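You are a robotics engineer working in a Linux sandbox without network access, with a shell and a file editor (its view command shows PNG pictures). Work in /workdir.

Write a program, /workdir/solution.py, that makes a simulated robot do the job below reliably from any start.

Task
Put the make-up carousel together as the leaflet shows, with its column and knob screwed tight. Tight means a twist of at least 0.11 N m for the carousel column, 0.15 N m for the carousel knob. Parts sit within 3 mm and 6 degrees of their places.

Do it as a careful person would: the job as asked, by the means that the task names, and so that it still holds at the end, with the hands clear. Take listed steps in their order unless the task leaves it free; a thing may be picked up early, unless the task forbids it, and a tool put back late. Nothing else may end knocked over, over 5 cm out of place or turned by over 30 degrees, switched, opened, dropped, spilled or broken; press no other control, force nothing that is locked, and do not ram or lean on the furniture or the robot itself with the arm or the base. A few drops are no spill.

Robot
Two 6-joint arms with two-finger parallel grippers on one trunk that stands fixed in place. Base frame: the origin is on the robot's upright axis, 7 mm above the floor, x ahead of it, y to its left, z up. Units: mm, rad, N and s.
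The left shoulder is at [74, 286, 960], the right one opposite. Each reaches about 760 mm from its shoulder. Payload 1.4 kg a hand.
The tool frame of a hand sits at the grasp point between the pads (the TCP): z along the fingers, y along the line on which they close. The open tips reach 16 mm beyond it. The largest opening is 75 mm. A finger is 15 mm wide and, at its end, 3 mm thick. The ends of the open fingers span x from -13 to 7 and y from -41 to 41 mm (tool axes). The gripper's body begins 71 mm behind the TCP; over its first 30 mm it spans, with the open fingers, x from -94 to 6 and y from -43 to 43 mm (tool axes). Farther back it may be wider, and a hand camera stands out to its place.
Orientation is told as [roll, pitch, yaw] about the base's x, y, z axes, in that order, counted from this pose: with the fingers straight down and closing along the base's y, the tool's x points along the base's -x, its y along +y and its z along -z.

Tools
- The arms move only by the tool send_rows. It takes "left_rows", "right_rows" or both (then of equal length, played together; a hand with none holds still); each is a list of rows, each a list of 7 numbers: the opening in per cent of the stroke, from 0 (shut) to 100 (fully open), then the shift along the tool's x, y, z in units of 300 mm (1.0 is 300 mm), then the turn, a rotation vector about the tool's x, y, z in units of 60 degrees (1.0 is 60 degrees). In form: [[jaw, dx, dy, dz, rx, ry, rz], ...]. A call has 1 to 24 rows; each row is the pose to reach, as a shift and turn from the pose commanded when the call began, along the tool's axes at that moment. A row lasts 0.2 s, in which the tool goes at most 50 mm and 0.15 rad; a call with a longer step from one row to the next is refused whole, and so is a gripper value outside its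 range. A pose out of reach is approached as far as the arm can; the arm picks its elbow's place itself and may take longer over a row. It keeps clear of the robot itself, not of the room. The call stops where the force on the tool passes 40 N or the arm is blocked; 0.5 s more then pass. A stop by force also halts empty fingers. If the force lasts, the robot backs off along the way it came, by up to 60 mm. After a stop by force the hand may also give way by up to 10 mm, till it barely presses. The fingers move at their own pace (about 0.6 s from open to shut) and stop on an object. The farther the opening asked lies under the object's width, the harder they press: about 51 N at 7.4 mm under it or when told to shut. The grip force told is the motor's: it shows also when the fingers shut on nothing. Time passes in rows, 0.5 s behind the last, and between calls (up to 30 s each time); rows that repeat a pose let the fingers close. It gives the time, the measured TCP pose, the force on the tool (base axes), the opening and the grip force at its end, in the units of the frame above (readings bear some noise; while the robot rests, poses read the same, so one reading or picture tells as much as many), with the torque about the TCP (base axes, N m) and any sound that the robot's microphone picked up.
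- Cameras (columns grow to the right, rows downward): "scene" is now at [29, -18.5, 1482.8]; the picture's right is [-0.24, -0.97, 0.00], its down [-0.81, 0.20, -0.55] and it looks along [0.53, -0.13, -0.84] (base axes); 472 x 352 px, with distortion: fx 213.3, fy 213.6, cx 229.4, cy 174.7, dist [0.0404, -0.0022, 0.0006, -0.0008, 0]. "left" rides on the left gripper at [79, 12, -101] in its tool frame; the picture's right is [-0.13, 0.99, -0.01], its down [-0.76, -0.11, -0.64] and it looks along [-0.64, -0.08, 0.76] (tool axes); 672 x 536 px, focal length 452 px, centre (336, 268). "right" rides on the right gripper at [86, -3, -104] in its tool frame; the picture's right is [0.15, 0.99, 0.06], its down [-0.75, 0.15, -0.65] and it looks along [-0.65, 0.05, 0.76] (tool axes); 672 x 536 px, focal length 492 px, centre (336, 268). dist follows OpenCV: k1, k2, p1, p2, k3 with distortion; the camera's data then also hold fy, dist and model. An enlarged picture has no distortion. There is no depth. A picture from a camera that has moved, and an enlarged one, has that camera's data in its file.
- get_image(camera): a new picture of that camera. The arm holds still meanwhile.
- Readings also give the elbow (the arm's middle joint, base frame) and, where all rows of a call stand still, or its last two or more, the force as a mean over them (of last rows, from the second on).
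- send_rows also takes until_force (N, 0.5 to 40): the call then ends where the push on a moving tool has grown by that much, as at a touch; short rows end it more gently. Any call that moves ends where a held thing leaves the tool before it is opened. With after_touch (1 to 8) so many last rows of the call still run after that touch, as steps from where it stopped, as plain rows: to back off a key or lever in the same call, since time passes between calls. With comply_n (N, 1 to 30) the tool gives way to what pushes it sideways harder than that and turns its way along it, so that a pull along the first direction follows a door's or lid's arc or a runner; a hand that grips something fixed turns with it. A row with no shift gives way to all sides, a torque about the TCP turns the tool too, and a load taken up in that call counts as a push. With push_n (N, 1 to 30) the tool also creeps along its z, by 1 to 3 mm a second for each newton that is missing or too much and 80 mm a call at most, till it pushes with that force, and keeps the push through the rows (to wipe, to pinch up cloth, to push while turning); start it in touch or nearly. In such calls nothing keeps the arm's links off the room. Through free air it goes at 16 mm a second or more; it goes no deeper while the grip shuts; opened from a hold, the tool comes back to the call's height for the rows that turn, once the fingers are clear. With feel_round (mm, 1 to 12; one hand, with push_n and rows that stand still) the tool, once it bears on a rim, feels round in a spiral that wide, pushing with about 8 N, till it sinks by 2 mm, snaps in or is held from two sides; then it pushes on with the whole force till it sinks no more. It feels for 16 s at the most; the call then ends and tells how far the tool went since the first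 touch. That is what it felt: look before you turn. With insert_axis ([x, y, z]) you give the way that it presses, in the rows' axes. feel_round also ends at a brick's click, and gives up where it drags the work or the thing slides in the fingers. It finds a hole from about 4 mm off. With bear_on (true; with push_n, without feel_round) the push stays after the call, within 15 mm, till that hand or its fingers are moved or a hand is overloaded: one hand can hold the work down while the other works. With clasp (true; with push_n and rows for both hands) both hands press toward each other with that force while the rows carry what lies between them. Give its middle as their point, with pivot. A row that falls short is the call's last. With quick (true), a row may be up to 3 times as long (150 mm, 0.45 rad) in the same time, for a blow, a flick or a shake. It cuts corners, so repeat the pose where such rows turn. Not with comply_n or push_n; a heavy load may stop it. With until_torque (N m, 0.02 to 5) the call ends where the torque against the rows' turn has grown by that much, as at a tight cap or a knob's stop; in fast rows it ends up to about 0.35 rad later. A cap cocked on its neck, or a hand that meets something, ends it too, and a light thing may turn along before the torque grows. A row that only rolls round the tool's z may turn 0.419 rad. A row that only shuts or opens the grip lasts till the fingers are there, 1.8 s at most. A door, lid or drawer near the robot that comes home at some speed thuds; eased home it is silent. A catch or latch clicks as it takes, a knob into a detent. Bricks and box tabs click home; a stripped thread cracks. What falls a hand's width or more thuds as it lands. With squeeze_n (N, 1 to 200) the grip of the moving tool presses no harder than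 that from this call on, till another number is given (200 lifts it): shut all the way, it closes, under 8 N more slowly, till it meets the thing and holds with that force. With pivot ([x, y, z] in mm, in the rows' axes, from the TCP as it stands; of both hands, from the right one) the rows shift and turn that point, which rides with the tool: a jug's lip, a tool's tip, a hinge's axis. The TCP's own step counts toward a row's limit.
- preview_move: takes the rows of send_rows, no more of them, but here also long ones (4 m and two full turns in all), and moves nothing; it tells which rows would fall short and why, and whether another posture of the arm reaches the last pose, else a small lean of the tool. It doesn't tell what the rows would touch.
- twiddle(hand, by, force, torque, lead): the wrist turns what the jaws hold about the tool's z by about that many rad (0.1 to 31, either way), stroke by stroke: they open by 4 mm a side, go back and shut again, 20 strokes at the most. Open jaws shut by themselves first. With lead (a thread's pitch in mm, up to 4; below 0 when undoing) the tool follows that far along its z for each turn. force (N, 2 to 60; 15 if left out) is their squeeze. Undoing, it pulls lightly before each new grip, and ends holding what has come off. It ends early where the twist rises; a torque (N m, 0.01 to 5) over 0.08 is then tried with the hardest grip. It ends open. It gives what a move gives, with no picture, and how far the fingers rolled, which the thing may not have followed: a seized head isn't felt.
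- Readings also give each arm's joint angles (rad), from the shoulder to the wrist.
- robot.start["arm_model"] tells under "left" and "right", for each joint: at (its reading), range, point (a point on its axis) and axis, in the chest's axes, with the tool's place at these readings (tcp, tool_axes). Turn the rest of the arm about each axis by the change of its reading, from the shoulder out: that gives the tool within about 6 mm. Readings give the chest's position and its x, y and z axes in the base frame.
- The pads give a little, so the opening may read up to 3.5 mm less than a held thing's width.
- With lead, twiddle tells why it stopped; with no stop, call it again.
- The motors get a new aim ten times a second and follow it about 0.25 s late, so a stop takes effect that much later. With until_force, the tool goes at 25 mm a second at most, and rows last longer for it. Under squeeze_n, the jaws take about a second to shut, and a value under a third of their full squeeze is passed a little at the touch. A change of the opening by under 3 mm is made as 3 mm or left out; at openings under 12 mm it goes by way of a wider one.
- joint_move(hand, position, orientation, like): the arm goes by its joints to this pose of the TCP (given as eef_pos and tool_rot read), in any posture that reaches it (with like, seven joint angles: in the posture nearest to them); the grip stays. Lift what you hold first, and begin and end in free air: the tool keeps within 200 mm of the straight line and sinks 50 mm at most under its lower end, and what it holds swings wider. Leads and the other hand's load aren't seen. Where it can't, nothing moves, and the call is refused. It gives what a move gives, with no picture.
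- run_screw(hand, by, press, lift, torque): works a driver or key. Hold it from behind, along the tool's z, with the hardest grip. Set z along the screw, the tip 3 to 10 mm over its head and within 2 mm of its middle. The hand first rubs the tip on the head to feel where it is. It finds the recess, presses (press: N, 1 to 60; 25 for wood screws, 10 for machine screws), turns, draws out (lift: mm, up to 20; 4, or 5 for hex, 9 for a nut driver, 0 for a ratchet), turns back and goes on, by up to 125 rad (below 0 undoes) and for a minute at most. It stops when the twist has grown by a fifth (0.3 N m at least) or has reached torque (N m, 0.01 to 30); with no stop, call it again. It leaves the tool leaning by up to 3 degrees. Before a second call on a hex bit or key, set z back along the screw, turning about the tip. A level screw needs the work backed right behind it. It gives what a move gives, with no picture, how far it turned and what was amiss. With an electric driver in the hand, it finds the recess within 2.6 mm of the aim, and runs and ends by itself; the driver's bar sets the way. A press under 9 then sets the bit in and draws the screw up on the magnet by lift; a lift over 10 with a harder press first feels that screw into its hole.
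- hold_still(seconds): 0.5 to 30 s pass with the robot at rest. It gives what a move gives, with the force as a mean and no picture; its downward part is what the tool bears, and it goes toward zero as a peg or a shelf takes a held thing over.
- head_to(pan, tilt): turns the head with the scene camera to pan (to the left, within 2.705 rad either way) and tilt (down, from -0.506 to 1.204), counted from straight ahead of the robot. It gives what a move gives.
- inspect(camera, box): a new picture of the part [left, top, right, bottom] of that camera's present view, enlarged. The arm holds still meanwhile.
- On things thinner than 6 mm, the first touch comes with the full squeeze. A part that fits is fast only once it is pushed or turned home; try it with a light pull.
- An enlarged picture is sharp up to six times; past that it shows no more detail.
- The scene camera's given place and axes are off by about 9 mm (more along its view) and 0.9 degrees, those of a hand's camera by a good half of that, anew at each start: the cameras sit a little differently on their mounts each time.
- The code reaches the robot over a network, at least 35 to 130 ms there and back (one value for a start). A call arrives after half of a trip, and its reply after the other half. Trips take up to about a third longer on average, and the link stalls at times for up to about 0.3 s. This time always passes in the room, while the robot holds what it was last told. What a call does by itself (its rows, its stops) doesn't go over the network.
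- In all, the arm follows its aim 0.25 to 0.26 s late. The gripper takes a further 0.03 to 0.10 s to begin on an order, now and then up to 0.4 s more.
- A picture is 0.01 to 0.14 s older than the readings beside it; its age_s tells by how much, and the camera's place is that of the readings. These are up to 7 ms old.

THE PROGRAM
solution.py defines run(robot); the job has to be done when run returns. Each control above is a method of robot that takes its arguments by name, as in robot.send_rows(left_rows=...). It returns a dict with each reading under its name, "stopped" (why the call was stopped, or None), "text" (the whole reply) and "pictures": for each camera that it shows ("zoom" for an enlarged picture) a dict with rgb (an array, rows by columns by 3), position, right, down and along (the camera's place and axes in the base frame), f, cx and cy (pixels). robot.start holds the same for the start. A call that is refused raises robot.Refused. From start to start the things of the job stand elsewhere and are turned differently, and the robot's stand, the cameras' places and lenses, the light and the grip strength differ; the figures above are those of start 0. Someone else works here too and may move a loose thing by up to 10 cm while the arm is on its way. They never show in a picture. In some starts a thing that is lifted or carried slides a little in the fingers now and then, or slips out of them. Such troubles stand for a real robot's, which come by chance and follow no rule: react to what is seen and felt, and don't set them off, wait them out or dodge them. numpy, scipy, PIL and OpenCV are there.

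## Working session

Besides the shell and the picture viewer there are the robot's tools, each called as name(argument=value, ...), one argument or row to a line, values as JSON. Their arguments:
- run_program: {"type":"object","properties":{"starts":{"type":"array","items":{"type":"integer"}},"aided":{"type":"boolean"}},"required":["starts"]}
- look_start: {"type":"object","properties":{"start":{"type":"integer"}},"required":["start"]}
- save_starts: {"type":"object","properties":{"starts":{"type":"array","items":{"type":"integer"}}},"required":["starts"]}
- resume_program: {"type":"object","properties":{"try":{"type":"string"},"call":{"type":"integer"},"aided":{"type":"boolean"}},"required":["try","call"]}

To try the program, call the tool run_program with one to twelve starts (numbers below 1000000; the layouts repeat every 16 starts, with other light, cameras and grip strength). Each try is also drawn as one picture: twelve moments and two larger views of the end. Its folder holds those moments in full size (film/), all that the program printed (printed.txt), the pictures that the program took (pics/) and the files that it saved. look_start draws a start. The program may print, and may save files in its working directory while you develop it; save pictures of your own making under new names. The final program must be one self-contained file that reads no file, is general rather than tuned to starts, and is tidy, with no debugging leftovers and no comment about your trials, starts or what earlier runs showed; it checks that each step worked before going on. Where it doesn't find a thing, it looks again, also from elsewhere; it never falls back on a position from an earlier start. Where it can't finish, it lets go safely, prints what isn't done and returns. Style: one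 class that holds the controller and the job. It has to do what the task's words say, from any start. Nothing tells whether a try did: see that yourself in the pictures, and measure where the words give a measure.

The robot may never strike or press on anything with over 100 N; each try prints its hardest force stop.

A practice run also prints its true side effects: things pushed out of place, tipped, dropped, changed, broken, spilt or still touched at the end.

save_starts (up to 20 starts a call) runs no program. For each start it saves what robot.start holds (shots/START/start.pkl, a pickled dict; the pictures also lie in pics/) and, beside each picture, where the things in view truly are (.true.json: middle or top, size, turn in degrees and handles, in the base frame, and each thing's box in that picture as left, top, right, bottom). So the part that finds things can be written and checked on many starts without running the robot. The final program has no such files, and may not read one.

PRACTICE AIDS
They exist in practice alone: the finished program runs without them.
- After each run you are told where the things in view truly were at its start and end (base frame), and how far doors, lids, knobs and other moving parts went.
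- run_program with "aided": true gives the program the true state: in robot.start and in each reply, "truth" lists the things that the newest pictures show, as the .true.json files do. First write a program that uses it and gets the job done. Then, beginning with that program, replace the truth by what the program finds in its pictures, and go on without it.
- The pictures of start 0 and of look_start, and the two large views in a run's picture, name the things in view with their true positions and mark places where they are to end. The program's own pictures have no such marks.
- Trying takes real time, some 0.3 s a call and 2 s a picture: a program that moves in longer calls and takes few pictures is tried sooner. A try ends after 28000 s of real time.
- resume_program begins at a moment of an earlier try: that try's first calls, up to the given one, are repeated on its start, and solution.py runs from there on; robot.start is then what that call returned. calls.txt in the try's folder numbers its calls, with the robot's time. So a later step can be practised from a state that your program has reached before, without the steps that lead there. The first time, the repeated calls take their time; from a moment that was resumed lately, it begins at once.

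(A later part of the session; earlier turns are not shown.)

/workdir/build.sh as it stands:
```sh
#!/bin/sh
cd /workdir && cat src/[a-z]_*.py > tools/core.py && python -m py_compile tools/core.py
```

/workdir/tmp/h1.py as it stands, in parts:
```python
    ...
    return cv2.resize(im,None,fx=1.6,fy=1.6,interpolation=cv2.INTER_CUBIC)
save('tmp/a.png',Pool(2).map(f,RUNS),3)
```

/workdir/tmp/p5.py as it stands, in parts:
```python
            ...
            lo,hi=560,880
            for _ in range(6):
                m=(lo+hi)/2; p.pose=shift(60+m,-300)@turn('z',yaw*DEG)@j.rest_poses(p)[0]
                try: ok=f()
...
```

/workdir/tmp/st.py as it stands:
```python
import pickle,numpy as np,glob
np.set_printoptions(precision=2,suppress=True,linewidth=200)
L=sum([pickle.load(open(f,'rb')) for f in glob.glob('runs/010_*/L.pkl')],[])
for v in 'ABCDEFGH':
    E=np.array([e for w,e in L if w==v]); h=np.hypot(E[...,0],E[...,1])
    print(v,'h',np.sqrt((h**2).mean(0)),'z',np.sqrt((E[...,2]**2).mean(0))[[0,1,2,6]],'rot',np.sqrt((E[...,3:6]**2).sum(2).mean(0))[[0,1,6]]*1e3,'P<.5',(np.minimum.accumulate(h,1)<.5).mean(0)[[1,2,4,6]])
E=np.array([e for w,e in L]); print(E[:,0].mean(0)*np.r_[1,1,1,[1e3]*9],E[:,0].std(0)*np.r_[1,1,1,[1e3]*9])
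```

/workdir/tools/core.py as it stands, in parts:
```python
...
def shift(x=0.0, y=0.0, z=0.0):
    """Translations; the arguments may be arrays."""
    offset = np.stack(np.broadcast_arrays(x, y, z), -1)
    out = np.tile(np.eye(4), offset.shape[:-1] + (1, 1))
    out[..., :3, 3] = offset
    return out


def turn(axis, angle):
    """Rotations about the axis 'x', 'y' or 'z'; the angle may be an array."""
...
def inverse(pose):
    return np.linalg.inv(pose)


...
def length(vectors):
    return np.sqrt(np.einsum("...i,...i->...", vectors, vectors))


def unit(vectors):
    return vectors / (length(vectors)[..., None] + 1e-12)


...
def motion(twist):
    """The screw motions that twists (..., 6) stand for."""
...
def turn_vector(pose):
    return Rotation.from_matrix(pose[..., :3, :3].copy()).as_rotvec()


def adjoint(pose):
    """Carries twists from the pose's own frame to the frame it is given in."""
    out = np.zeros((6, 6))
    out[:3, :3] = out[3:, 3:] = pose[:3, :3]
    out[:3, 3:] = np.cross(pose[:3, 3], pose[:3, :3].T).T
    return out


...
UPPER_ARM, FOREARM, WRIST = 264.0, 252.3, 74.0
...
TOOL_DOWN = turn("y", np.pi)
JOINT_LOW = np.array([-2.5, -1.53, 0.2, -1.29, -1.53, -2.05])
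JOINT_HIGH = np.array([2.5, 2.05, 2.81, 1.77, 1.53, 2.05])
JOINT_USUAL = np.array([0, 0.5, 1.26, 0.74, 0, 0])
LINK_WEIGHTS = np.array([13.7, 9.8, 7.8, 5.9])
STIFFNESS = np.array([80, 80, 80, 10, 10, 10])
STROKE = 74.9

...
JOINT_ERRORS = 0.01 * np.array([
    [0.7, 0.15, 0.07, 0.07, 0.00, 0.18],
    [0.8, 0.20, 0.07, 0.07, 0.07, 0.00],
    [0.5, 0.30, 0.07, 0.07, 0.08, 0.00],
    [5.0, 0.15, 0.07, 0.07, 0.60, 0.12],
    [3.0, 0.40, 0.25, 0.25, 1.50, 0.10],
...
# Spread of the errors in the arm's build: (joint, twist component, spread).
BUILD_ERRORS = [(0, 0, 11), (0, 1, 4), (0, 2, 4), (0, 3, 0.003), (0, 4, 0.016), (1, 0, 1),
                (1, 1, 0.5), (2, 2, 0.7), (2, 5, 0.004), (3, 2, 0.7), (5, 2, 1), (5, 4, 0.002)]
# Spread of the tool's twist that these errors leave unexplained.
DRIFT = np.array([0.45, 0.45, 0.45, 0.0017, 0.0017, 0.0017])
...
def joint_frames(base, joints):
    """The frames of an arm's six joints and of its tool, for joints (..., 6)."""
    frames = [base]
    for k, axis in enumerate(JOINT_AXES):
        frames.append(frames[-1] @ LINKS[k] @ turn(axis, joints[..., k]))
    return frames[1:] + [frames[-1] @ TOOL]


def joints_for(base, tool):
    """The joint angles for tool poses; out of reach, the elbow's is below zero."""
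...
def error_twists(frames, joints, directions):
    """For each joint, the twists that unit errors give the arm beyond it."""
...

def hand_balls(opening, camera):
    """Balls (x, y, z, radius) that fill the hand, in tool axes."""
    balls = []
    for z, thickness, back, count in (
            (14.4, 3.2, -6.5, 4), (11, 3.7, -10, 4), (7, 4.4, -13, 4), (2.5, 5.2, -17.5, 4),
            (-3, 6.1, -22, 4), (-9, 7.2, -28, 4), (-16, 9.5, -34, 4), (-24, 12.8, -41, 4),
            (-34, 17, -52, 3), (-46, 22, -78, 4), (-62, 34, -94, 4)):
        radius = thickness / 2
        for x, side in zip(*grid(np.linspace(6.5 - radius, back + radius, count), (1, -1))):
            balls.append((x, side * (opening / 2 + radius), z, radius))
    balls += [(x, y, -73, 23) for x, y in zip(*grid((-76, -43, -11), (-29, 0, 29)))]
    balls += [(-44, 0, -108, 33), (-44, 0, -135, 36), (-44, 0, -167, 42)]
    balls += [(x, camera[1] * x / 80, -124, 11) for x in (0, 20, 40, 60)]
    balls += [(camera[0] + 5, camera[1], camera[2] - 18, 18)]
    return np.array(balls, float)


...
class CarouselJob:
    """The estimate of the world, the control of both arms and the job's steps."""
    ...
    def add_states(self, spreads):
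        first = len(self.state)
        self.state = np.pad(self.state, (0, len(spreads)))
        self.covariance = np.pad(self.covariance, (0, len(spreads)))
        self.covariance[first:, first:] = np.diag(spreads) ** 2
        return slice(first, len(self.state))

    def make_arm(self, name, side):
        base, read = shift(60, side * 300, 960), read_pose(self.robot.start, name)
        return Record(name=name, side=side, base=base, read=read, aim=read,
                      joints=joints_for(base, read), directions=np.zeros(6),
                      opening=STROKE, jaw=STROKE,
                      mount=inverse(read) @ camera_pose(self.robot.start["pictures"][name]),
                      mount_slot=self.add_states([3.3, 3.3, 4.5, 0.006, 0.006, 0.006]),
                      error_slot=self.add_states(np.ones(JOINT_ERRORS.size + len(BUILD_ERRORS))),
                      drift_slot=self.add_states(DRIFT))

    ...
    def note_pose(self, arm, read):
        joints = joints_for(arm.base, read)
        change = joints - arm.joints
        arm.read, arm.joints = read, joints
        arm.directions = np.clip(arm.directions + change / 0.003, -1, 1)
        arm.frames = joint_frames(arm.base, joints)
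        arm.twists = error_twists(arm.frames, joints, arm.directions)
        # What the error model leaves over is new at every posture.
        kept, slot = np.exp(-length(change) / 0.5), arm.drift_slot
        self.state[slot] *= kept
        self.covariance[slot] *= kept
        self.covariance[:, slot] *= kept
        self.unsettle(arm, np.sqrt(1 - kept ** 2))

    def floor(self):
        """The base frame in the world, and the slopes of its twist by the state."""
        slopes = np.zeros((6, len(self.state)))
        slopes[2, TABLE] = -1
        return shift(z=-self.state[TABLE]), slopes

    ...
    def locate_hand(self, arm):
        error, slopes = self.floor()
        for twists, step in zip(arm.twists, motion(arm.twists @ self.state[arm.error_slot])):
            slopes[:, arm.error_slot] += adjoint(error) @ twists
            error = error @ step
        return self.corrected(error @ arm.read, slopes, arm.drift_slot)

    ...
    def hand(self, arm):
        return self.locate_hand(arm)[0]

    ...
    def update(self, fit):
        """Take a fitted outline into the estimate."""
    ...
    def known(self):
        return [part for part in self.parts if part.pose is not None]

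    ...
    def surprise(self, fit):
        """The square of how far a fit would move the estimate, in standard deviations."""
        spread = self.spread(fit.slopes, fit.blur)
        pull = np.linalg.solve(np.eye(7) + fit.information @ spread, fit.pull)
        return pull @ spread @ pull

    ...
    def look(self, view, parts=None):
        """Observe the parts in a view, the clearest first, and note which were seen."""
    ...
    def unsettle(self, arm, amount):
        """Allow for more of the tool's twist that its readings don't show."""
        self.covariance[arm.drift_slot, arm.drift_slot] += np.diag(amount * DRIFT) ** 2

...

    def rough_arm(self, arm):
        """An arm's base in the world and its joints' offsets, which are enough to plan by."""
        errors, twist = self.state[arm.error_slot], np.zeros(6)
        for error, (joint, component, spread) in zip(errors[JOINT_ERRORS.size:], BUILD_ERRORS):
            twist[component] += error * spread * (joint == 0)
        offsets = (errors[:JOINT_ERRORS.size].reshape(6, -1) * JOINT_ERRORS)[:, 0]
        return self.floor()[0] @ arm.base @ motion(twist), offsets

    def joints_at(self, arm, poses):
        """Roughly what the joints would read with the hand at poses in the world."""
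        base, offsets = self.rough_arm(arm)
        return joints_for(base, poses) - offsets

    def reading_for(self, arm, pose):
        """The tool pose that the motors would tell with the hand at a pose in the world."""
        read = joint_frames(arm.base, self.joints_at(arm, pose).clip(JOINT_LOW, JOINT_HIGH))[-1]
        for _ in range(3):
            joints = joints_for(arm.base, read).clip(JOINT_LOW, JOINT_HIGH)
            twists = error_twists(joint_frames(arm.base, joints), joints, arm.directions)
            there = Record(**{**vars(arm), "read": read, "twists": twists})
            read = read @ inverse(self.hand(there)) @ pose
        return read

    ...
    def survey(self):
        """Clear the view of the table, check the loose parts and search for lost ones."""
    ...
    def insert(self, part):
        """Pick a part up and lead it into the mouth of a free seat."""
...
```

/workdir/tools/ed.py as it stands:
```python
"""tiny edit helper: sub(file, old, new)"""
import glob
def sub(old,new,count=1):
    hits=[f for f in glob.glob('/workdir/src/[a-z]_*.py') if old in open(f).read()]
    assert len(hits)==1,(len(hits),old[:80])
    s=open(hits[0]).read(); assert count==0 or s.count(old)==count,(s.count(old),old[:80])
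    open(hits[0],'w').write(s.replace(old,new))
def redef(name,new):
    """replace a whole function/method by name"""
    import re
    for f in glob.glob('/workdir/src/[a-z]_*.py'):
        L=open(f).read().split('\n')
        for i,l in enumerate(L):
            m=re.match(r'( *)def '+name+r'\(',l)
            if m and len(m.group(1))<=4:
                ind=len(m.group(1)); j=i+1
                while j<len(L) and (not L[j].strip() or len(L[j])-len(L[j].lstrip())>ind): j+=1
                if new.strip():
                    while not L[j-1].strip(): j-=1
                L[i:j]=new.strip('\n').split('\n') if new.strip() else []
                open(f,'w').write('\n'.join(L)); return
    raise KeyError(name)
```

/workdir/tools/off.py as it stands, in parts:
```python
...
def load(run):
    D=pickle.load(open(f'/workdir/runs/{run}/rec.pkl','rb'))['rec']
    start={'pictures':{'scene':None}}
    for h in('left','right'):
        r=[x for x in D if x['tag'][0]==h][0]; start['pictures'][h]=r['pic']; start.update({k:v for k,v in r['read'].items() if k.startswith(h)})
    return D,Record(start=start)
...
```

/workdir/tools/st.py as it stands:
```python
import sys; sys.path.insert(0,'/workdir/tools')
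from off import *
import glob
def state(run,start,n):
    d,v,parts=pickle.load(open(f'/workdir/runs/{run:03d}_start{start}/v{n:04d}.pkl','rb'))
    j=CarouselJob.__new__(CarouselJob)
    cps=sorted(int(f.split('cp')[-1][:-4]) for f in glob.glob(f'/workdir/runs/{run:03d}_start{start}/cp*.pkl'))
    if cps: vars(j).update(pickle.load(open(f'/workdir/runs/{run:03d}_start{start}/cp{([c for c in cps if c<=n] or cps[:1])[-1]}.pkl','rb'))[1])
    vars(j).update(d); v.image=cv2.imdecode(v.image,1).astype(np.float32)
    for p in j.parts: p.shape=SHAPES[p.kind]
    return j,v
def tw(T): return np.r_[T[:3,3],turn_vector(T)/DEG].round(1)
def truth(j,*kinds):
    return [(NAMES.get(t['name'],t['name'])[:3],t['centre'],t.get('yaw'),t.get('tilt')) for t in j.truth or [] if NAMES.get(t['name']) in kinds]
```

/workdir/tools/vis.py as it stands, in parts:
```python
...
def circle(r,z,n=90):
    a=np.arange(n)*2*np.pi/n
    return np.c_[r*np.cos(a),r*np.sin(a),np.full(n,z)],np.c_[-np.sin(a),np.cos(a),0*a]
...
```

run_program(
  starts=[10,11],
  aided=true,
)

```text
start 10: the program ran to its end; ended at 238 s after 195 calls; force stops 0; side effects: none; picture: runs/019_start10/film.png
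truly, at the start (base frame, mm): carousel foot middle [555.0, 28.0, 760.0], turned -96.0 degrees; ball ring middle [380.0, 83.0, 742.0], turned 167.0 degrees; lower carousel tier middle [585.0, 235.0, 760.0], turned -76.0 degrees; carousel divider middle [536.0, -226.0, 769.0], turned 0.0 degrees; carousel divider middle [560.0, -244.0, 769.0], turned -167.0 degrees; carousel divider middle [516.0, -270.0, 769.0], turned -171.0 degrees; carousel divider middle [512.0, -317.0, 769.0], turned 1.0 degrees; carousel divider middle [520.0, -370.0, 769.0], turned -179.0 degrees; carousel divider middle [537.0, -390.0, 769.0], turned 0.0 degrees; upper carousel tier middle [778.0, -203.0, 747.0], turned -141.0 degrees; brush cup middle [406.0, 297.0, 766.0], turned 80.0 degrees; brush cup middle [385.0, 182.0, 766.0], turned -160.0 degrees; brush cup middle [552.0, 375.0, 766.0], turned 13.0 degrees; carousel column middle [550.0, -120.0, 752.0], turned -168.0 degrees; carousel knob middle [711.0, 41.0, 750.0], turned -35.0 degrees; pink gift box right front ear middle [473.0, -641.0, 739.0], turned to -0.0 degrees (shut 90.0, open 0.0)
truly, at the end (base frame, mm): carousel foot middle [555.0, 28.0, 760.0], turned -96.0 degrees; ball ring middle [380.0, 83.0, 742.0], turned 167.0 degrees; lower carousel tier middle [585.0, 235.0, 760.0], turned -76.0 degrees; carousel divider middle [536.0, -226.0, 769.0], turned 0.0 degrees; carousel divider middle [560.0, -244.0, 769.0], turned -167.0 degrees; carousel divider middle [516.0, -270.0, 769.0], turned -171.0 degrees; upper carousel tier middle [778.0, -203.0, 747.0], turned -141.0 degrees; brush cup middle [406.0, 297.0, 766.0], turned 80.0 degrees; brush cup middle [446.0, 146.0, 766.0], turned -162.0 degrees; brush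 cup middle [552.0, 375.0, 766.0], turned 13.0 degrees; carousel column middle [550.0, -120.0, 752.0], turned -168.0 degrees; carousel knob middle [711.0, 41.0, 750.0], turned -35.0 degrees; pink gift box right front ear middle [473.0, -641.0, 739.0], turned to -0.0 degrees (shut 90.0, open 0.0); pink gift box right side middle [480.0, -748.0, 739.0], turned to 0.0 degrees (shut 90.0, open 0.0)
truly, parts that move: pink gift box right front ear turns from 90 (shut) to 0 (open) degrees: -0 at the start, -0 to -0 on the way, -0 at the end; pink gift box right side turns from 90 (shut) to 0 (open) degrees: 0 at the start, 0 to 0 on the way, 0 at the end

start 11: the program ran to its end; ended at 230 s after 184 calls; force stops 0; side effects: none; picture: runs/019_start11/film.png
truly, at the start (base frame, mm): carousel foot middle [638.0, -33.0, 766.0], turned -80.0 degrees; ball ring middle [470.0, -156.0, 747.0], turned 55.0 degrees; lower carousel tier middle [634.0, 237.0, 766.0], turned -110.0 degrees; carousel divider middle [491.0, -220.0, 775.0], turned 19.0 degrees; carousel divider middle [479.0, -271.0, 775.0], turned -168.0 degrees; carousel divider middle [508.0, -307.0, 775.0], turned -163.0 degrees; carousel divider middle [526.0, -320.0, 775.0], turned -161.0 degrees; carousel divider middle [534.0, -341.0, 775.0], turned -170.0 degrees; upper carousel tier middle [671.0, -259.0, 751.0], turned 154.0 degrees; brush cup middle [486.0, 287.0, 772.0], turned -33.0 degrees; brush cup middle [664.0, 89.0, 772.0], turned 175.0 degrees; brush cup middle [464.0, 97.0, 772.0], turned -39.0 degrees; carousel column middle [749.0, -47.0, 756.0], turned 64.0 degrees; carousel knob middle [472.0, -68.0, 755.0], turned 170.0 degrees; divider holder middle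 [520.0, -303.0, 752.0], turned -71.0 degrees; bamboo tray middle [432.0, 702.0, 758.0], turned -45.0 degrees
truly, at the end (base frame, mm): carousel foot middle [638.0, -33.0, 766.0], turned -80.0 degrees; ball ring middle [470.0, -156.0, 747.0], turned 55.0 degrees; lower carousel tier middle [695.0, 241.0, 766.0], turned -110.0 degrees; carousel divider middle [491.0, -220.0, 775.0], turned 19.0 degrees; brush cup middle [486.0, 287.0, 772.0], turned -33.0 degrees; brush cup middle [664.0, 89.0, 772.0], turned 175.0 degrees; brush cup middle [464.0, 97.0, 772.0], turned -39.0 degrees; carousel knob middle [472.0, -68.0, 755.0], turned 170.0 degrees; boxed mascara middle [509.0, -579.0, 751.0], turned 41.0 degrees; pink gift box right front ear middle [485.0, -686.0, 742.0], turned to -0.0 degrees (shut 90.0, open 0.0)
truly, parts that move: pink gift box right front ear turns from 90 (shut) to 0 (open) degrees: -0 at the start, -0 to -0 on the way, -0 at the end
```

```bash
cd /workdir && for s in 10 11; do grep -v -E "^ *[0-9]+ +[0-9]+ +look" runs/019_start$s/log.txt | tail -n +7 | tr '\n' '|' | sed -E 's/(left|right)_[a-z_ ]*: [^|]*\|//g; s/  */ /g' | cut -c1-2600; echo; done; head -1 runs/019_start10/log.txt | grep -o "'range': [^]]*]"| tr '\n' ' '; grep -o -E "^ *[0-9]+ .*low[^ ]*" runs/019_start11/log.txt | sed -E 's/^ *([0-9]+).*low/\1:/' | tr '\n' ' '
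```

```text
 79 124 time_s: 123.8|right hand out of reach, approached as far as the arm can: row 12 (row 12: the arm can't take that pose from this posture; short by 9.0 mm and 0.07 rad)|right joints allow a turn about the tool's z of: [0.0, 0.0]|chest position: [-0.2, -0.1, 960.0]|chest axes: [[1.0, 0.0, 0.0], [0.0, 1.0, 0.0], [0.0, 0.0, 1.0]]|head pan, tilt: [0.002, 0.969]| 97 142 time_s: 142.4|right hand out of reach, approached as far as the arm can: row 9 (row 9: the arm can't take that pose from this posture; short by 11.0 mm and 0.017 rad)|right joints allow a turn about the tool's z of: [0.175, -2.094]|chest position: [-0.2, -0.1, 960.0]|chest axes: [[1.0, 0.0, 0.0], [0.0, 1.0, 0.0], [0.0, 0.0, 1.0]]|head pan, tilt: [0.002, 0.969]| 100 145 time_s: 144.7|right hand out of reach, approached as far as the arm can: row 4 (row 4: the arm can't take that pose from this posture; short by 10.0 mm and 0.035 rad)|right joints allow a turn about the tool's z of: [1.571, 0.0]|chest position: [-0.2, -0.1, 960.0]|chest axes: [[1.0, 0.0, 0.0], [0.0, 1.0, 0.0], [0.0, 0.0, 1.0]]|head pan, tilt: [0.002, 0.969]| 106 150 time_s: 150.5|right hand out of reach, approached as far as the arm can: row 7 (row 7: the arm can't take that pose from this posture; short by 33.0 mm and 0.087 rad)|right joints allow a turn about the tool's z of: [1.745, -2.443]|chest position: [-0.2, -0.1, 960.0]|chest axes: [[1.0, 0.0, 0.0], [0.0, 1.0, 0.0], [0.0, 0.0, 1.0]]|head pan, tilt: [0.002, 0.969]| 190 228 {'stopped': None, 'text': "right hand would fall short: row 2, 3 (row 2: the arm can't take that pose from this posture; short by 497.0 mm and 0.0 rad; another posture of the arm reaches the last pose)", 'right hand would fall short': "row 2, 3 (row 2: the arm can't take that pose from this posture;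 short by 497.0 mm and 0.0 rad; another posture of the arm reaches the last pose)", 'truth': [{'name': 'carousel foot', 'centre': [555.0, 28.0, 760.0], 'size': [139.0, 139.0, 46.0], 'yaw': -96.0, 'tilt': 0, 'foot_top_z': [737.0, 783.0]}, {'name': 'ball ring', 'centre': [380.0, 83.0, 742.0], 'size': [46.0, 46.0, 11.0], 'yaw': 167.0, 'tilt': 0, 'foot_top_z': [737.0, 748.0]}, {'name': 'lower carousel tier', 'centre': [585.0, 235.0, 760.0], 'size': [182.0, 182.0, 46.0], 'yaw': -76.0, 'tilt': 0, 'foot_top_z': [737.0, 783.0]}, {'name': 'carousel divider', 'centre': [536.0, -226.0, 769.0], 'size': [67.0, 3.0, 48.0], 'yaw': 0.0, 'tilt': 0, 'foot_top_z': [745.0, 793.0]}, {'name': 'carousel divider', 'centre': [560.0, -244.0, 769.0], 'size': [67.0, 3.0, 48.0], 'yaw': -167.0, 'tilt': 0, 'foot_top_z': [745.0, 793.

 60 107 time_s: 107.1|left hand out of reach, approached as far as the arm can: row 8 (row 8: the arm can't take that pose from this posture; short by 12.0 mm and 0.035 rad)|left joints allow a turn about the tool's z of: [2.269, -1.92]|chest position: [-0.0, 0.0, 960.1]|chest axes: [[1.0, 0.0, 0.0], [0.0, 1.0, 0.0], [0.0, 0.0, 1.0]]|head pan, tilt: [-0.002, 0.972]| 87 132 time_s: 131.8|left hand out of reach, approached as far as the arm can: row 5 (row 5: the arm is stretched; short by 20.0 mm and 0.035 rad)|left joints allow a turn about the tool's z of: [0.0, 0.0]|chest position: [-0.0, 0.0, 960.1]|chest axes: [[1.0, 0.0, 0.0], [0.0, 1.0, 0.0], [0.0, 0.0, 1.0]]|head pan, tilt: [-0.002, 0.972]| 96 143 time_s: 142.6|left hand out of reach, approached as far as the arm can: row 8 (row 8: the arm can't take that pose from this posture; short by 19.0 mm and 0.052 rad)|left joints allow a turn about the tool's z of: [0.0, -1.222]|chest position: [-0.0, 0.0, 960.1]|chest axes: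 [[1.0, 0.0, 0.0], [0.0, 1.0, 0.0], [0.0, 0.0, 1.0]]|head pan, tilt: [-0.002, 0.972]| 135 182 time_s: 181.5|left hand out of reach, approached as far as the arm can: row 7 (row 7: the arm can't take that pose from this posture; short by 14.0 mm and 0.035 rad)|left joints allow a turn about the tool's z of: [1.222, 0.0]|chest position: [-0.0, 0.0, 960.1]|chest axes: [[1.0, 0.0, 0.0], [0.0, 1.0, 0.0], [0.0, 0.0, 1.0]]|head pan, tilt: [-0.002, 0.972]| 141 188 time_s: 187.8|left hand out of reach, approached as far as the arm can: row 6 (row 6: the arm can't take that pose from this posture; short by 10.0 mm and 0.017 rad)|left joints allow a turn about the tool's z of: [0.349, 0.0]|chest position: [-0.0, 0.0, 960.1]|chest axes: [[1.0, 0.0, 0.0], [0.0, 1.0, 0.0], [0.0, 0.0, 1.0]]|head pan, tilt: [-0.002, 0.972]| 144 191 time_s: 190.8|left hand out of reach, approached as far as the arm can: row 7 (row 7: the arm is stretched; short by 10.0 mm and 0.017 rad)|left joints allow a turn about the tool's z of: [0.0, 0.0]|chest position: [-0.0, 0.0, 960.1]|chest axes: [[1.0, 0.0001, 0.0], [-0.0001, 1.0, 0.0], [0.0, 0.0, 1.0]]|head pan, tilt: [-0.002, 0.972]| 180 223 {'stopped': None, 'text': "left hand would fall short: row 1, 2, 3 (row 1: the arm can't take that pose from this posture; short by 30.0 mm and 0.0 rad; no clear posture reaches the last pose from here; it does with the tool turned by [0.157, -0.209, -0.035] rad about the base axes)", 'left hand would fall short': "row 1, 2, 3 (row 1: the arm can't take that pose from this posture; short by 30.0 mm and 0.0 rad; no clear posture reache

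'range': [[-2.58309, 3.01942] 11:59(15.7,0d) 13:64(1.3,0d) 18:!14 21:!9 24:!15 28:!14(4.7,0d) 47:!11(2.0,0d) 50:58 53:59 56:61(1.5,0d) 62:58 65:59 77:62 80:62 83:67 86:65 89:64 92:61 104:59 107:59 110:66 113:67 125:67 131:59 134:59 146:65 149:64 152:65 155:65 158:65 170:57 173:53 176:58 179:61 180:er 181:er 
```

```bash
cd /workdir && head -1 runs/019_start10/log.txt | grep -o "'range': .*'point'"| cut -c1-260; tail -22 runs/019_start10/log.txt | grep -E "right_eef|time_s|right_tool|CRASH|joint_move" | cut -c1-150; cat > tmp/g6.py <<'E'
import sys; sys.path.insert(0,'tools')
from st import *
from multiprocessing import Pool
def f(s):
    cp=glob.glob(f'runs/019_start{s}/cp*.pkl')[0]; n0,d0=pickle.load(open(cp,'rb')); out=[]
    for f in sorted(glob.glob(f'runs/019_start{s}/v0*.pkl')):
        n=int(f[-8:-4])
        if n<=n0: continue
        j,v=state(19,s,n); a=v.arm
        j.state=d0['state'].copy(); j.covariance=d0['covariance'].copy(); j.state[a.drift_slot]=0
        for p,q in zip(j.parts,d0['parts']): p.pose=q.pose
        H=j.hand(a); j.unsettle(a,15); t=0
        for it in range(2):
            for p in sorted(j.known(),key=lambda p:-p.shape.radius):
                if p.kind=='divider': continue
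                f=j.fit(v,p)
                if f and f.score>.5 and len(f.edges)>50 and j.surprise(f)<40: j.update(f); t+=it
        if t>1: out.append((n,a.joints,a.read,H,j.hand(a),t))
    e=d0['state'][a.error_slot]; print(s,a.name[0],'off',(e[:36].reshape(6,6)*JOINT_ERRORS*1000)[:,0].round(),'base',(e[36:41]*[11,4,4,3,16]).round(),int(e@e))
    return out
R=Pool(2).map(f,(10,11)); pickle.dump(R,open('tmp/g6.pkl','wb'))
for out in R:
    for n,q,read,H,h,t in sorted(out,key=lambda o:o[1][2])[:22]:
        Rz=turn('z',-q[0])[:3,:3]; print(q,(Rz@(h-H)[:3,3]).round().astype(int),(Rz@turn_vector(h@inverse(H))/DEG).round(1),t)
    print()
E
python tmp/g6.py | sed 's/  */ /g; s/\[ /[/g'
```

```text
'range': [[-2.58309, 3.01942], [-1.53589, 2.05949], [0.0, 0.0], [0.03491, 3.05433], [-1.53589, 1.53589], [0.03491, 3.10669], [-2.05949, 2.05949]], 'point'
 194  235 time_s: 235.7
right_eef_pos: [151.8, -574.4, 988.4]
right_tool_rot: [-0.011, -0.07, -1.162]
11 l off [8. 3. 2. 97. -11. 1.] base [21. 3. -2. -3. -16.] 20
10 r off [3. 4. 1. 90. 13. -29.] base [22. -0. -2. -2. -12.] 15
[0.68 1.37 0.04 1.45 0.44 0.11] [-14 16 -3] [0.2 0.5 1. ] 4
[0.78 1.37 0.06 1.63 0.49 0.49] [-11 9 -2] [0.1 0.2 0.7] 4
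[0.63 1.31 0.11 1.38 -0.39 0.3 ] [-19 20 -1] [0.2 0.9 1.1] 4
[0.28 1.28 0.12 1.38 0.41 -0.07] [-18 18 -3] [0.3 1. 1.1] 2
[0.61 1.11 0.2 1.67 -0.02 0.4 ] [-10 17 -1] [0.2 0.1 1. ] 5
[0.94 1.23 0.22 1.09 0.07 1.29] [-10 19 -3] [0.4 0.6 0.8] 4
[0.86 1.28 0.25 1.33 0.74 -1.78] [-7 17 -3] [-0.3 0.6 0.5] 2
[0.18 1.17 0.29 1.17 -0.16 1.29] [-18 14 -3] [0.2 0.8 1. ] 2
[0.32 1.11 0.31 1.5 -0.68 1.05] [-15 13 -2] [0.1 0.6 1. ] 3
[0.22 1.17 0.33 1.44 -0.88 1.18] [-16 12 -3] [0. 0.7 1. ] 2
[-0.07 1.19 0.34 1.27 -0.46 0.07] [-16 8 -2] [-0.1 0.9 1.1] 2
[0.52 1.1 0.51 1.18 -0.03 0.03] [-8 10 -1] [0.1 0.5 0.7] 4
[0.71 0.96 0.54 1.21 0.57 -1.35] [-2 7 -2] [-0.1 0.3 0.5] 3
[0.91 1.01 0.58 1.49 0.48 0.62] [1 0 -1] [-0.1 0.1 0. ] 6
[0.72 1.03 0.63 0.95 -0.27 0.62] [-5 5 -2] [-0. 0.6 0.2] 5
[0.44 1.07 0.63 1.05 -0.35 0.77] [-8 8 -1] [0. 0.5 0.6] 3
[0.32 1.02 0.69 0.86 0.15 1.42] [-8 6 -1] [0.2 0.4 0.5] 2
[0.38 0.87 0.76 1.38 -0.52 0.64] [-3 4 -1] [-0.1 0.2 0.3] 3
[-0.05 0.98 0.77 0.69 -0.7 1.85] [-6 4 -1] [-0. 0.8 0.2] 2
[0.81 0.86 0.84 0.93 0.77 -1.5 ] [1 2 -2] [-0.3 0.3 0.2] 3
[0.28 1.05 0.85 0.96 -0.88 1.28] [-5 3 -2] [-0.1 0.4 0.1] 2
[0.75 0.79 0.87 1.26 0.39 -0.27] [1 1 -1] [-0.1 0.3 -0.1] 3

[-0.5 1.21 -0. 1.39 -0.23 1.58] [-19 -16 -8] [-0.4 0.8 -0.5] 4
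[0.17 1.28 0.04 1.24 0.23 1.48] [-21 -6 -8] [0.3 0.9 -1.2] 2
[-0.74 1.29 0.07 1.22 -0.23 -1.54] [-15 -13 -5] [-0.3 0.1 -0.6] 4
[-0.27 1.26 0.09 1.22 0.81 -1.59] [-22 -12 -8] [-0.1 0.9 -0.6] 3
[-0.44 1.28 0.11 1.47 0.31 -0.78] [-22 -18 -6] [-0.2 1.2 -1. ] 2
[-0.32 1.22 0.11 1.53 0.17 0.69] [-24 -13 -7] [-0.1 1.1 -0.7] 8
[-0.19 1.2 0.11 1.24 0.07 -1.97] [-21 -11 -9] [-0.2 1. -0.8] 2
[-0.2 1.13 0.16 1.6 -0.46 0.83] [-18 -10 -7] [-0.1 1. -0.8] 2
[-0.49 1.13 0.24 1.27 0.24 -1.07] [-16 -15 -6] [-0.4 1. -0.7] 4
[0.1 1.09 0.27 1.59 0.51 -0.65] [-19 -1 -5] [0.2 1.1 -0.9] 2
[-0.36 1.1 0.29 1.47 0.43 -0.41] [-18 -14 -5] [-0.1 1.1 -1. ] 3
[-0.31 1.24 0.29 1.14 -0.37 -1.88] [-18 -12 -7] [-0.3 0.8 -0.7] 2
[-0.13 1.03 0.39 1.12 0.22 -1.7 ] [-15 -7 -6] [-0.1 0.8 -0.6] 2
[0.14 1.04 0.4 1.52 0.45 -0.14] [-17 -4 -4] [0.4 1.1 -0.7] 3
[-0.29 1.04 0.4 1.47 -0.23 -1.08] [-15 -9 -5] [-0.1 0.9 -0.6] 2
[0.11 1.18 0.41 1.03 0.31 1.67] [-16 -5 -6] [0.1 0.8 -0.8] 2
[-0.75 1.07 0.42 1.08 -0.76 1.6 ] [-7 -10 -4] [-0.7 0.3 -0.5] 2
[-0.48 0.97 0.48 1.18 -0.16 1.12] [-11 -11 -4] [-0.2 0.5 -0.3] 4
[-0.39 1.14 0.5 0.93 0.22 1.47] [-15 -13 -5] [-0.1 0.5 -0.6] 4
[-0.3 1.14 0.6 0.8 0.79 -1.62] [-4 -9 -7] [1.1 0.2 -1.6] 2
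[-0.53 1.05 0.62 0.93 0.11 -1.34] [-9 -10 -3] [-0.2 0.5 -0.4] 3
[-0.14 1. 0.68 1.12 -0.08 -0.38] [-12 -5 -3] [0.1 0.7 -0.9] 2
```

```bash
cd /workdir && cat > tmp/g7.py <<'E'
import sys; sys.path.insert(0,'tools')
from st import *
R=pickle.load(open('tmp/g6.pkl','rb'))
img=np.full((420,1300,3),255,np.uint8)
for out,side,col in zip(R,(-1,1),((255,0,0),(0,0,255))):
    B=shift(60,300*side,222); X=[]
    for n,q,read,H,h,t in out:
        D=inverse(B)@h@inverse(H)@B; X.append(np.r_[(h-H)[:3,3],turn_vector(D)*200])
    X=np.array(X); P=np.array([(inverse(B)@o[3])[:3,3] for o in out])
    A=np.array([np.r_[np.c_[np.eye(3),np.cross(np.eye(3),p).T],np.c_[np.zeros((3,3)),200*np.eye(3)]] for p in P])
    w=length(X)/length(X).max()
    for it in range(30):
        xi=np.linalg.lstsq((A*w[:,None,None]).reshape(-1,6),X.ravel(),rcond=None)[0]; Y=A@xi; w=(Y*X).sum(1)/(Y*Y).sum(1)
    print(xi*[1,1,1,1000,1000,1000],(X-Y*w[:,None]).std(0))
    for k,dist in enumerate((length(np.array([o[2][:3,3] for o in out])-(74,286*side,960)),length(np.array([o[2][:2,3] for o in out])-(60,300*side)),np.array([length(o[2][:3,3]-joint_frames(shift(60,300*side,960),o[1])[1][:3,3]) for o in out]))):
        for d,y in zip(dist,w): cv2.circle(img,(int(k*430+(d-450)*1.3),int(370-y*330)),3,col,-1)
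        for d in range(450,780,50): cv2.putText(img,str(d),(int(k*430+(d-450)*1.3)-10,410),0,.35,(0,0,0)); cv2.line(img,(int(k*430+(d-450)*1.3),0),(int(k*430+(d-450)*1.3),395),(200,200,200))
cv2.imwrite('tmp/a.png',img)
E
python tmp/g7.py
```

```text
[-17.22  -1.68   5.6   -5.9   14.67  22.77] [0.47 1.47 0.95 0.74 0.75 0.51]
[-21.92   2.34   3.48   3.06  20.45 -18.48] [0.72 1.82 0.8  0.79 0.6  1.04]
```

View /workdir/tmp/a.png

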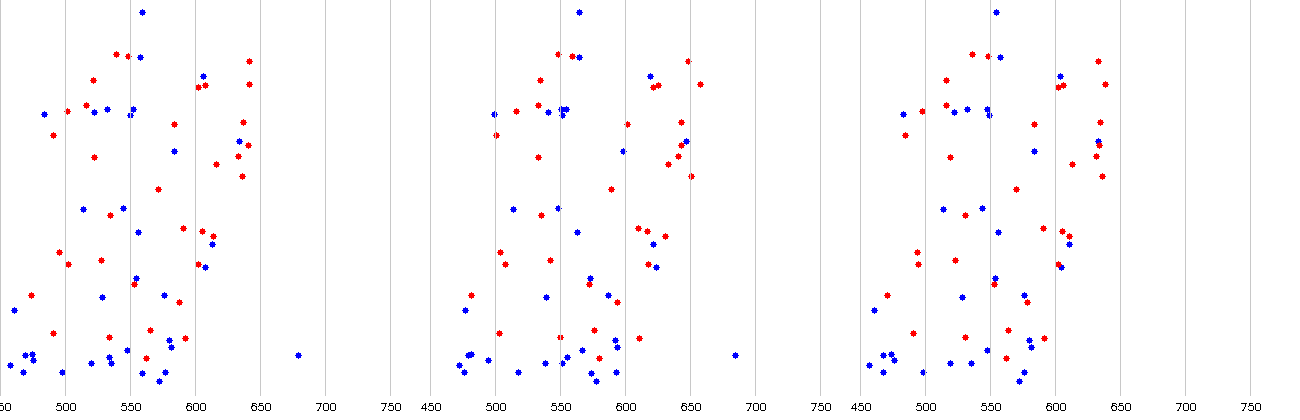

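```bash
cd /workdir && python - <<'E'
s=open('tmp/g7.py').read()
a=s.index("    for k,dist in"); 
s=s[:a]+'''    dq=[]
    for o in out:
        F=joint_frames(np.eye(4),o[1]); J=np.array([adjoint(F[k])[:,3+"xyz".index(a)] for k,a in enumerate(JOINT_AXES)]).T
        dq.append(np.linalg.solve(J+1e-9*np.eye(6),xi*22/abs(xi[0])))
    dq=np.array(dq)
    for k,dist in enumerate((1/abs(dq).max(1),1/length(dq))):
        for d,y in zip(dist,w*abs(xi[0])/22): cv2.circle(img,(int(k*650+20+min(d,12)*50),int(370-y*330)),3,col,-1)
        for d in range(0,13): cv2.putText(img,str(d),(int(k*650+20+d*50)-5,410),0,.35,(0,0,0)); cv2.line(img,(int(k*650+20+d*50),40),(int(k*650+20+d*50),370),(200,200,200))
cv2.imwrite('tmp/a.png',img)
'''
open('tmp/g7.py','w').write(s)
E
python tmp/g7.py
```

```text
[-17.22  -1.68   5.6   -5.9   14.67  22.77] [0.47 1.47 0.95 0.74 0.75 0.51]
[-21.92   2.34   3.48   3.06  20.45 -18.48] [0.72 1.82 0.8  0.79 0.6  1.04]
```

View /workdir/tmp/a.png

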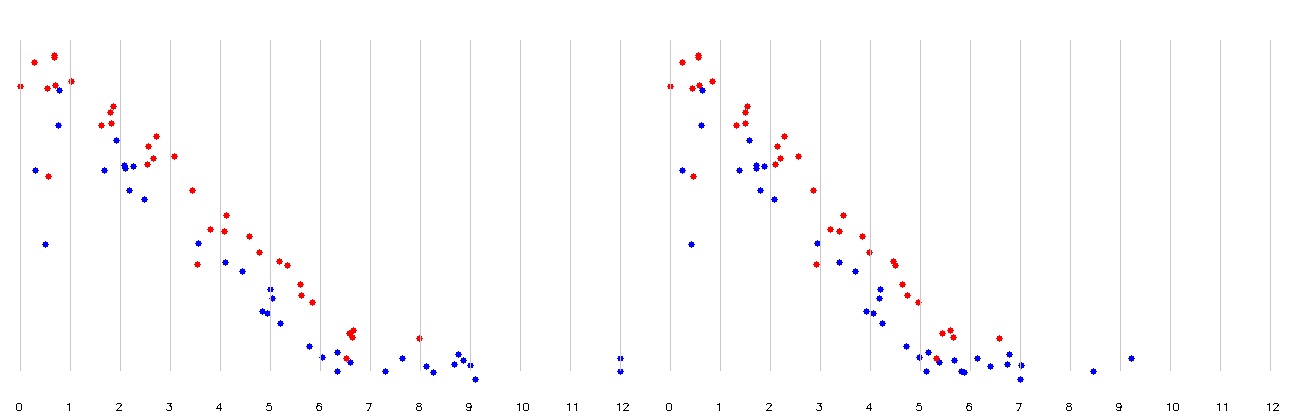

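```bash
cd /workdir
cat > tmp/e1.py <<'E'
import sys; sys.path.insert(0,'tools')
from ed import *
sub('''JOINT_LOW = np.array([-2.5, -1.53, 0.2, -1.29, -1.53, -2.05])
JOINT_HIGH = np.array([2.5, 2.05, 2.81, 1.77, 1.53, 2.05])''','''JOINT_LOW = np.array([-1.5, -0.65, 0.24, -1.28, -1.52, -2.04])
JOINT_HIGH = np.array([1.5, 2.04, 2.6, 1.76, 1.52, 2.04])''')
sub('''STIFFNESS = np.array([80, 80, 80, 10, 10, 10])
''','')
sub('''BUILD_ERRORS = [(0, 0, 11), (0, 1, 4), (0, 2, 4), (0, 3, 0.003), (0, 4, 0.016), (1, 0, 1),
                (1, 1, 0.5), (2, 2, 0.7), (2, 5, 0.004), (3, 2, 0.7), (5, 2, 1), (5, 4, 0.002)]
''','''BUILD_ERRORS = [(1, 0, 1), (1, 1, 0.5), (2, 2, 0.7), (2, 5, 0.004), (3, 2, 0.7), (5, 2, 1),
                (5, 4, 0.002)]
# Spread of the twist by which the whole arm seems to be set off. Near full stretch
# only so much of it shows as this change of the elbow's angle can make up.
BASE_ERRORS, ELBOW_SLACK = np.array([11, 4, 4, 0.004, 0.016, 0.015]), 0.15
''')
sub('''def hand_balls(''','''def base_error(joints, twist):
    """The twist by which an arm's base seems off at a posture, and its slopes by the full twist."""
    frames = joint_frames(np.eye(4), joints)
    shoulder, wrist = frames[1][:3, 3], frames[3][:3, 3]
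    outward = unit(wrist - shoulder)
    stretch = np.r_[outward, np.cross(wrist, outward)]
    asked = stretch @ twist + 1e-9
    elbow = max(joints[2] - np.sign(asked) * ELBOW_SLACK * MID, 0)
    share = ELBOW_SLACK * (UPPER_ARM + FOREARM) / 2 * np.sin(elbow / 2) / abs(asked)
    # The first joint's offset already stands for all of the turn about the upright axis.
    shown = min(share, 1) * np.eye(6) - np.diag([0, 0, 0, 0, 0, 1])
    second = SECOND * (UPPER_ARM + FOREARM) / 8 * (ELBOW_SLACK / max(share, 1)) ** 2
    return shown @ twist + np.r_[outward * second, 0, 0, 0], shown - (share < 1) * share * np.outer(twist, stretch) / asked


MID, SECOND = 1, 1


def hand_balls(''')
sub('''                      error_slot=self.add''','''                      base_slot=self.add_states(BASE_ERRORS),
                      error_slot=self.add''')
sub('''        error, slopes = self.floor()
        for twists''','''        error, slopes = self.floor()
        twist, twist_slopes = base_error(arm.joints, self.state[arm.base_slot])
        slopes[:, arm.base_slot] = adjoint(error @ arm.base) @ twist_slopes
        error = error @ arm.base @ motion(twist) @ inverse(arm.base)
        for twists''')
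redef('rough_arm','')
redef('joints_at','''
    def joints_at(self, arm, poses):
        """Roughly what the joints would read with the hand at poses in the world."""
        base, twist = self.floor()[0] @ arm.base, self.state[arm.base_slot]
        plain = joints_for(base, poses)
        change = joints_for(base @ motion(twist), poses) - plain
        change *= ELBOW_SLACK / np.maximum(abs(change[..., 2:3]), ELBOW_SLACK)
        errors = self.state[arm.error_slot][:JOINT_ERRORS.size].reshape(6, -1) * JOINT_ERRORS
        return plain + change - errors[:, 0] + (twist[5], 0, 0, 0, 0, 0)
''')
sub('''        for _ in range(3):
            joints = joints_for(arm.base, read).clip''','''        for _ in range(6):
            joints = joints_for(arm.base, read).clip''')
sub('''"read": read, "twists": twists}''','''"read": read, "joints": joints, "twists": twists}''')
E
python tmp/e1.py && ./build.sh && cat > tmp/g8.py <<'E'
# replay the pictures of a run through the present estimator
import sys; sys.path.insert(0,'tools')
from st import *
from multiprocessing import Pool
def f(a):
    run,s,mid,sec,slack=a; core.MID,core.SECOND,core.ELBOW_SLACK=mid,sec,slack
    j=CarouselJob(Record(start=pickle.load(open(f'shots/{s}/start.pkl','rb')))); E=[]
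    for k,f in enumerate(sorted(glob.glob(f'runs/{run:03d}_start{s}/v0*.pkl'))):
        d,v,_=pickle.load(open(f,'rb')); v.image=cv2.imdecode(v.image,1).astype(np.float32)
        for a_,b in zip(j.arms,d['arms']):
            a_.opening=b.opening; a_.mount=b.mount; j.note_pose(a_,b.read); a_.directions=b.directions; j.note_pose(a_,b.read)
            if v.arm is b: v.arm=a_
        if v.arm:
            H=j.hand(v.arm); j.look(v,[p for p in j.known() if p.kind!='divider']); E.append((v.arm.joints[2],length((j.hand(v.arm)-H)[:3,3]),sum(p.seen is True for p in j.known()),sum(p.seen is False for p in j.known()))) if v.arm.joints[2]>.24 else 0
        else:
            j.table_view=lambda: v; j.park=lambda a:0; j.survey()
    E=np.array(E)[14:]
    return a,np.sqrt((E[:,1]**2).mean()).round(2),E[:,1].max().round(1),E[:,2:].sum(0),[int((j.state[x.error_slot]**2).sum()) for x in j.arms],[(j.state[x.base_slot]*[1,1,1,1e3,1e3,1e3]).round() for x in j.arms][s==10]
def skip(self,view,parts=None,_l=CarouselJob.look):
    if not(view.arm and view.arm.joints[2]<.24): _l(self,view,parts)
CarouselJob.look=skip
for r in Pool(2).imap(f,[(19,s,*m) for m in ((1,1,.15),(1,0,.15),(0,0,.15),(.5,0,.15),(1,1,.18),(0,0,9)) for s in (10,11)]): print(*r)
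E
time python tmp/g8.py
```

```text
(19, 10, 1, 1, 0.15) 2.44 7.6 [307.   0.] [10, 27] [ 18.   1.  -0.  -8.  -8. -15.]
(19, 11, 1, 1, 0.15) 2.03 8.0 [261.   1.] [32, 8] [ 24.  -3.  -1.  -1. -13.  17.]
(19, 10, 1, 0, 0.15) 2.11 6.0 [307.   0.] [10, 24] [ 18.  -1.  -2.  -7.  -9. -11.]
(19, 11, 1, 0, 0.15) 1.92 5.4 [259.   4.] [67, 12] [ 38. -10.   1.  -2.  -9.  35.]
(19, 10, 0, 0, 0.15) 1.9 5.3 [307.   0.] [10, 19] [ 20.   1.  -2.  -7. -10. -21.]
(19, 11, 0, 0, 0.15) 1.92 5.8 [258.   6.] [68, 13] [ 39. -10.   1.  -1.  -8.  34.]
(19, 10, 0.5, 0, 0.15) 1.55 4.4 [307.   0.] [10, 18] [ 20.  -1.  -3.  -6. -10. -15.]
(19, 11, 0.5, 0, 0.15) 1.9 4.9 [259.   5.] [64, 13] [ 38. -10.   1.  -1.  -9.  36.]
(19, 10, 1, 1, 0.18) 2.17 7.2 [307.   0.] [10, 39] [ 19.   2.   2.  -9.  -5. -14.]
(19, 11, 1, 1, 0.18) 2.54 7.1 [255.   5.] [61, 9] [26. -3.  6.  1. -1. 17.]
(19, 10, 0, 0, 9) 1.92 4.8 [304.   1.] [9, 40] [ 26.   3.  -2.  -6. -10.   0.]
(19, 11, 0, 0, 9) 1.84 3.9 [241.  18.] [137, 9] [ 24. -20.   3.   2.   9.   0.]
real	0m56.818s
user	1m45.477s
sys	0m2.197s
```

```bash
cd /workdir && cat > tmp/g9.py <<'E'
import sys; sys.path.insert(0,'tools')
from st import *
from multiprocessing import Pool
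from scipy.optimize import least_squares
R=pickle.load(open('tmp/g6.pkl','rb'))
def jac(q):
    F=joint_frames(np.eye(4),q); return np.array([adjoint(F[k])[:,3+"xyz".index(a)] for k,a in enumerate(JOINT_AXES)]).T,F[-1]
def f(a):
    k,mid,sec=a; core.MID,core.SECOND=mid,sec; B=shift(60,300*(2*k-1),960)
    O=[o for o in R[k] if o[1][2]>.24]; TW=[error_twists(joint_frames(B,o[1]),o[1],np.zeros(6)) for o in O]; n=TW[0].shape[-1]
    def res(x):
        core.ELBOW_SLACK=.15*np.exp(x[-1]*.2); r=[]
        for o,t in zip(O,TW):
            E=shift(z=-740)@motion(x[n+6:n+12]*[4,4,4,.003,.003,.005])@B@motion(base_error(o[1],x[n:n+6]*BASE_ERRORS)[0])@inverse(B)
            for s in motion(t@x[:n]): E=E@s
            h=E@o[2]@motion(x[n+12:n+18]*[.5,.5,.5,.002,.002,.002]); r.append(np.r_[(h-o[4])[:3,3]/.7,turn_vector(h@inverse(o[4]))/.003])
        return np.r_[np.ravel(r),x]
    x=np.zeros(n+19); x[n]=2; x[18]=1.8
    s=least_squares(res,x,loss='soft_l1',f_scale=2,max_nfev=12)
    return a,round(s.cost),(np.median(abs(s.fun[:6*len(O)].reshape(-1,6)),0)*1.5).round(2),(s.x[n:n+6]*BASE_ERRORS*[1,1,1,1e3,1e3,1e3]).round(),round(core.ELBOW_SLACK,3),len(O)
for r in Pool(2).imap(f,[(k,*m) for m in ((1,1),(1,0),(0,0),(.5,0),(.5,1),(0,-1)) for k in (0,1)]): print(*r)
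E
time python tmp/g9.py
```

```text
(0, 1, 1) 89 [1.21 1.56 0.56 0.44 0.58 1.36] [ 17.  -0.  -4.  -2. -11. -19.] 0.138 29
(1, 1, 1) 110 [0.88 1.33 0.45 0.5  0.45 0.9 ] [ 19.   1.  -3.  -2. -16.   8.] 0.143 25
(0, 1, 0) 86 [1.1  1.75 0.57 0.39 0.48 1.36] [ 17.  -0.  -4.  -2. -11. -19.] 0.142 29
(1, 1, 0) 110 [0.85 1.27 0.45 0.61 0.55 0.98] [ 20.   1.  -3.  -2. -16.   8.] 0.142 25
(0, 0, 0) 78 [0.86 1.77 0.6  0.35 0.43 1.29] [ 20.   1.  -3.  -3. -11. -24.] 0.154 29
(1, 0, 0) 107 [0.7  1.19 0.44 0.49 0.53 0.93] [ 22.   0.  -2.  -2. -17.  11.] 0.147 25
(0, 0.5, 0) 81 [1.03 1.74 0.53 0.4  0.45 1.37] [ 18.   0.  -4.  -3. -11. -21.] 0.148 29
(1, 0.5, 0) 108 [0.68 1.16 0.42 0.53 0.51 0.9 ] [ 20.   0.  -3.  -2. -16.   9.] 0.146 25
(0, 0.5, 1) 84 [0.94 1.59 0.59 0.38 0.52 1.36] [ 18.   0.  -4.  -3. -10. -21.] 0.145 29
(1, 0.5, 1) 108 [0.81 1.34 0.42 0.52 0.5  0.86] [ 21.   0.  -3.  -3. -17.   9.] 0.145 25
(0, 0, -1) 78 [1.   1.9  0.58 0.32 0.4  1.3 ] [ 20.   0.  -4.  -4. -11. -24.] 0.153 29
(1, 0, -1) 107 [0.69 1.14 0.4  0.5  0.5  0.97] [ 22.   0.  -3.  -2. -16.  11.] 0.146 25
real	0m48.876s
user	1m35.519s
sys	0m0.092s
```

```bash
cd /workdir && cat > tmp/e1.py <<'E'
import sys; sys.path.insert(0,'tools')
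from ed import *
redef('base_error','''
def base_error(joints, twist):
    """The twist by which an arm's base seems off at a posture, and its slopes by the full twist."""
    shoulder, _, wrist = (frame[:3, 3] for frame in joint_frames(np.eye(4), joints)[1:4])
    outward = unit(wrist - shoulder)
    stretch = np.r_[outward, np.cross(wrist, outward)]
    slack = ELBOW_SLACK * (UPPER_ARM + FOREARM) / 2 * np.sin(max(joints[2], 0) / 2)
    asked = stretch @ twist
    shown = slopes = np.eye(6)
    if abs(asked) > slack:
        shown = np.eye(6) * slack / abs(asked)
        slopes = shown - shown @ np.outer(twist, stretch) / asked
    # The first joint's offset already stands for the full turn about the upright axis.
    upright = np.diag([0, 0, 0, 0, 0, 1])
    return (shown - upright) @ twist, slopes - upright
''')
sub('''MID, SECOND = 1, 1


''','')
sub('''        self.unsettle(arm, np.sqrt(1 - kept ** 2))''','''        self.unsettle(arm, np.sqrt(1 - kept ** 2) * np.interp(joints[2], (0.3, 0.9), (2.5, 1)))''')
E
python tmp/e1.py && ./build.sh && python - <<'E'
s=open('tmp/g8.py').read()
s=s.replace("((1,1,.15),(1,0,.15),(0,0,.15),(.5,0,.15),(1,1,.18),(0,0,9))","((0,0,.15),)")
s=s.replace("    E=np.array(E)[14:]","        if s==11 and (k<22 or k%6==0): print(k,v.arm and (v.arm.name[0],*np.round(E[-1],1)),(j.state[j.arms[0].base_slot]*[1,1,1,1e3,1e3,1e3]).round(),j.state[:2],int((j.state[j.arms[0].error_slot]**2).sum()))\n    E=np.array(E)[14:]")
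open('tmp/g8.py','w').write(s)
E
python tmp/g8.py | sed 's/np.float64//g; s/  */ /g; s/[()]//g'
```

```text
19, 10, 0, 0, 0.15 2.16 6.3 [307. 0.] [10, 18] [ 20. 2. -1. -7. -9. -18.]
19, 11, 0, 0, 0.15 2.57 6.6 [261. 2.] [64, 12] [ 39. -11. 1. -1. -5. 30.]
```

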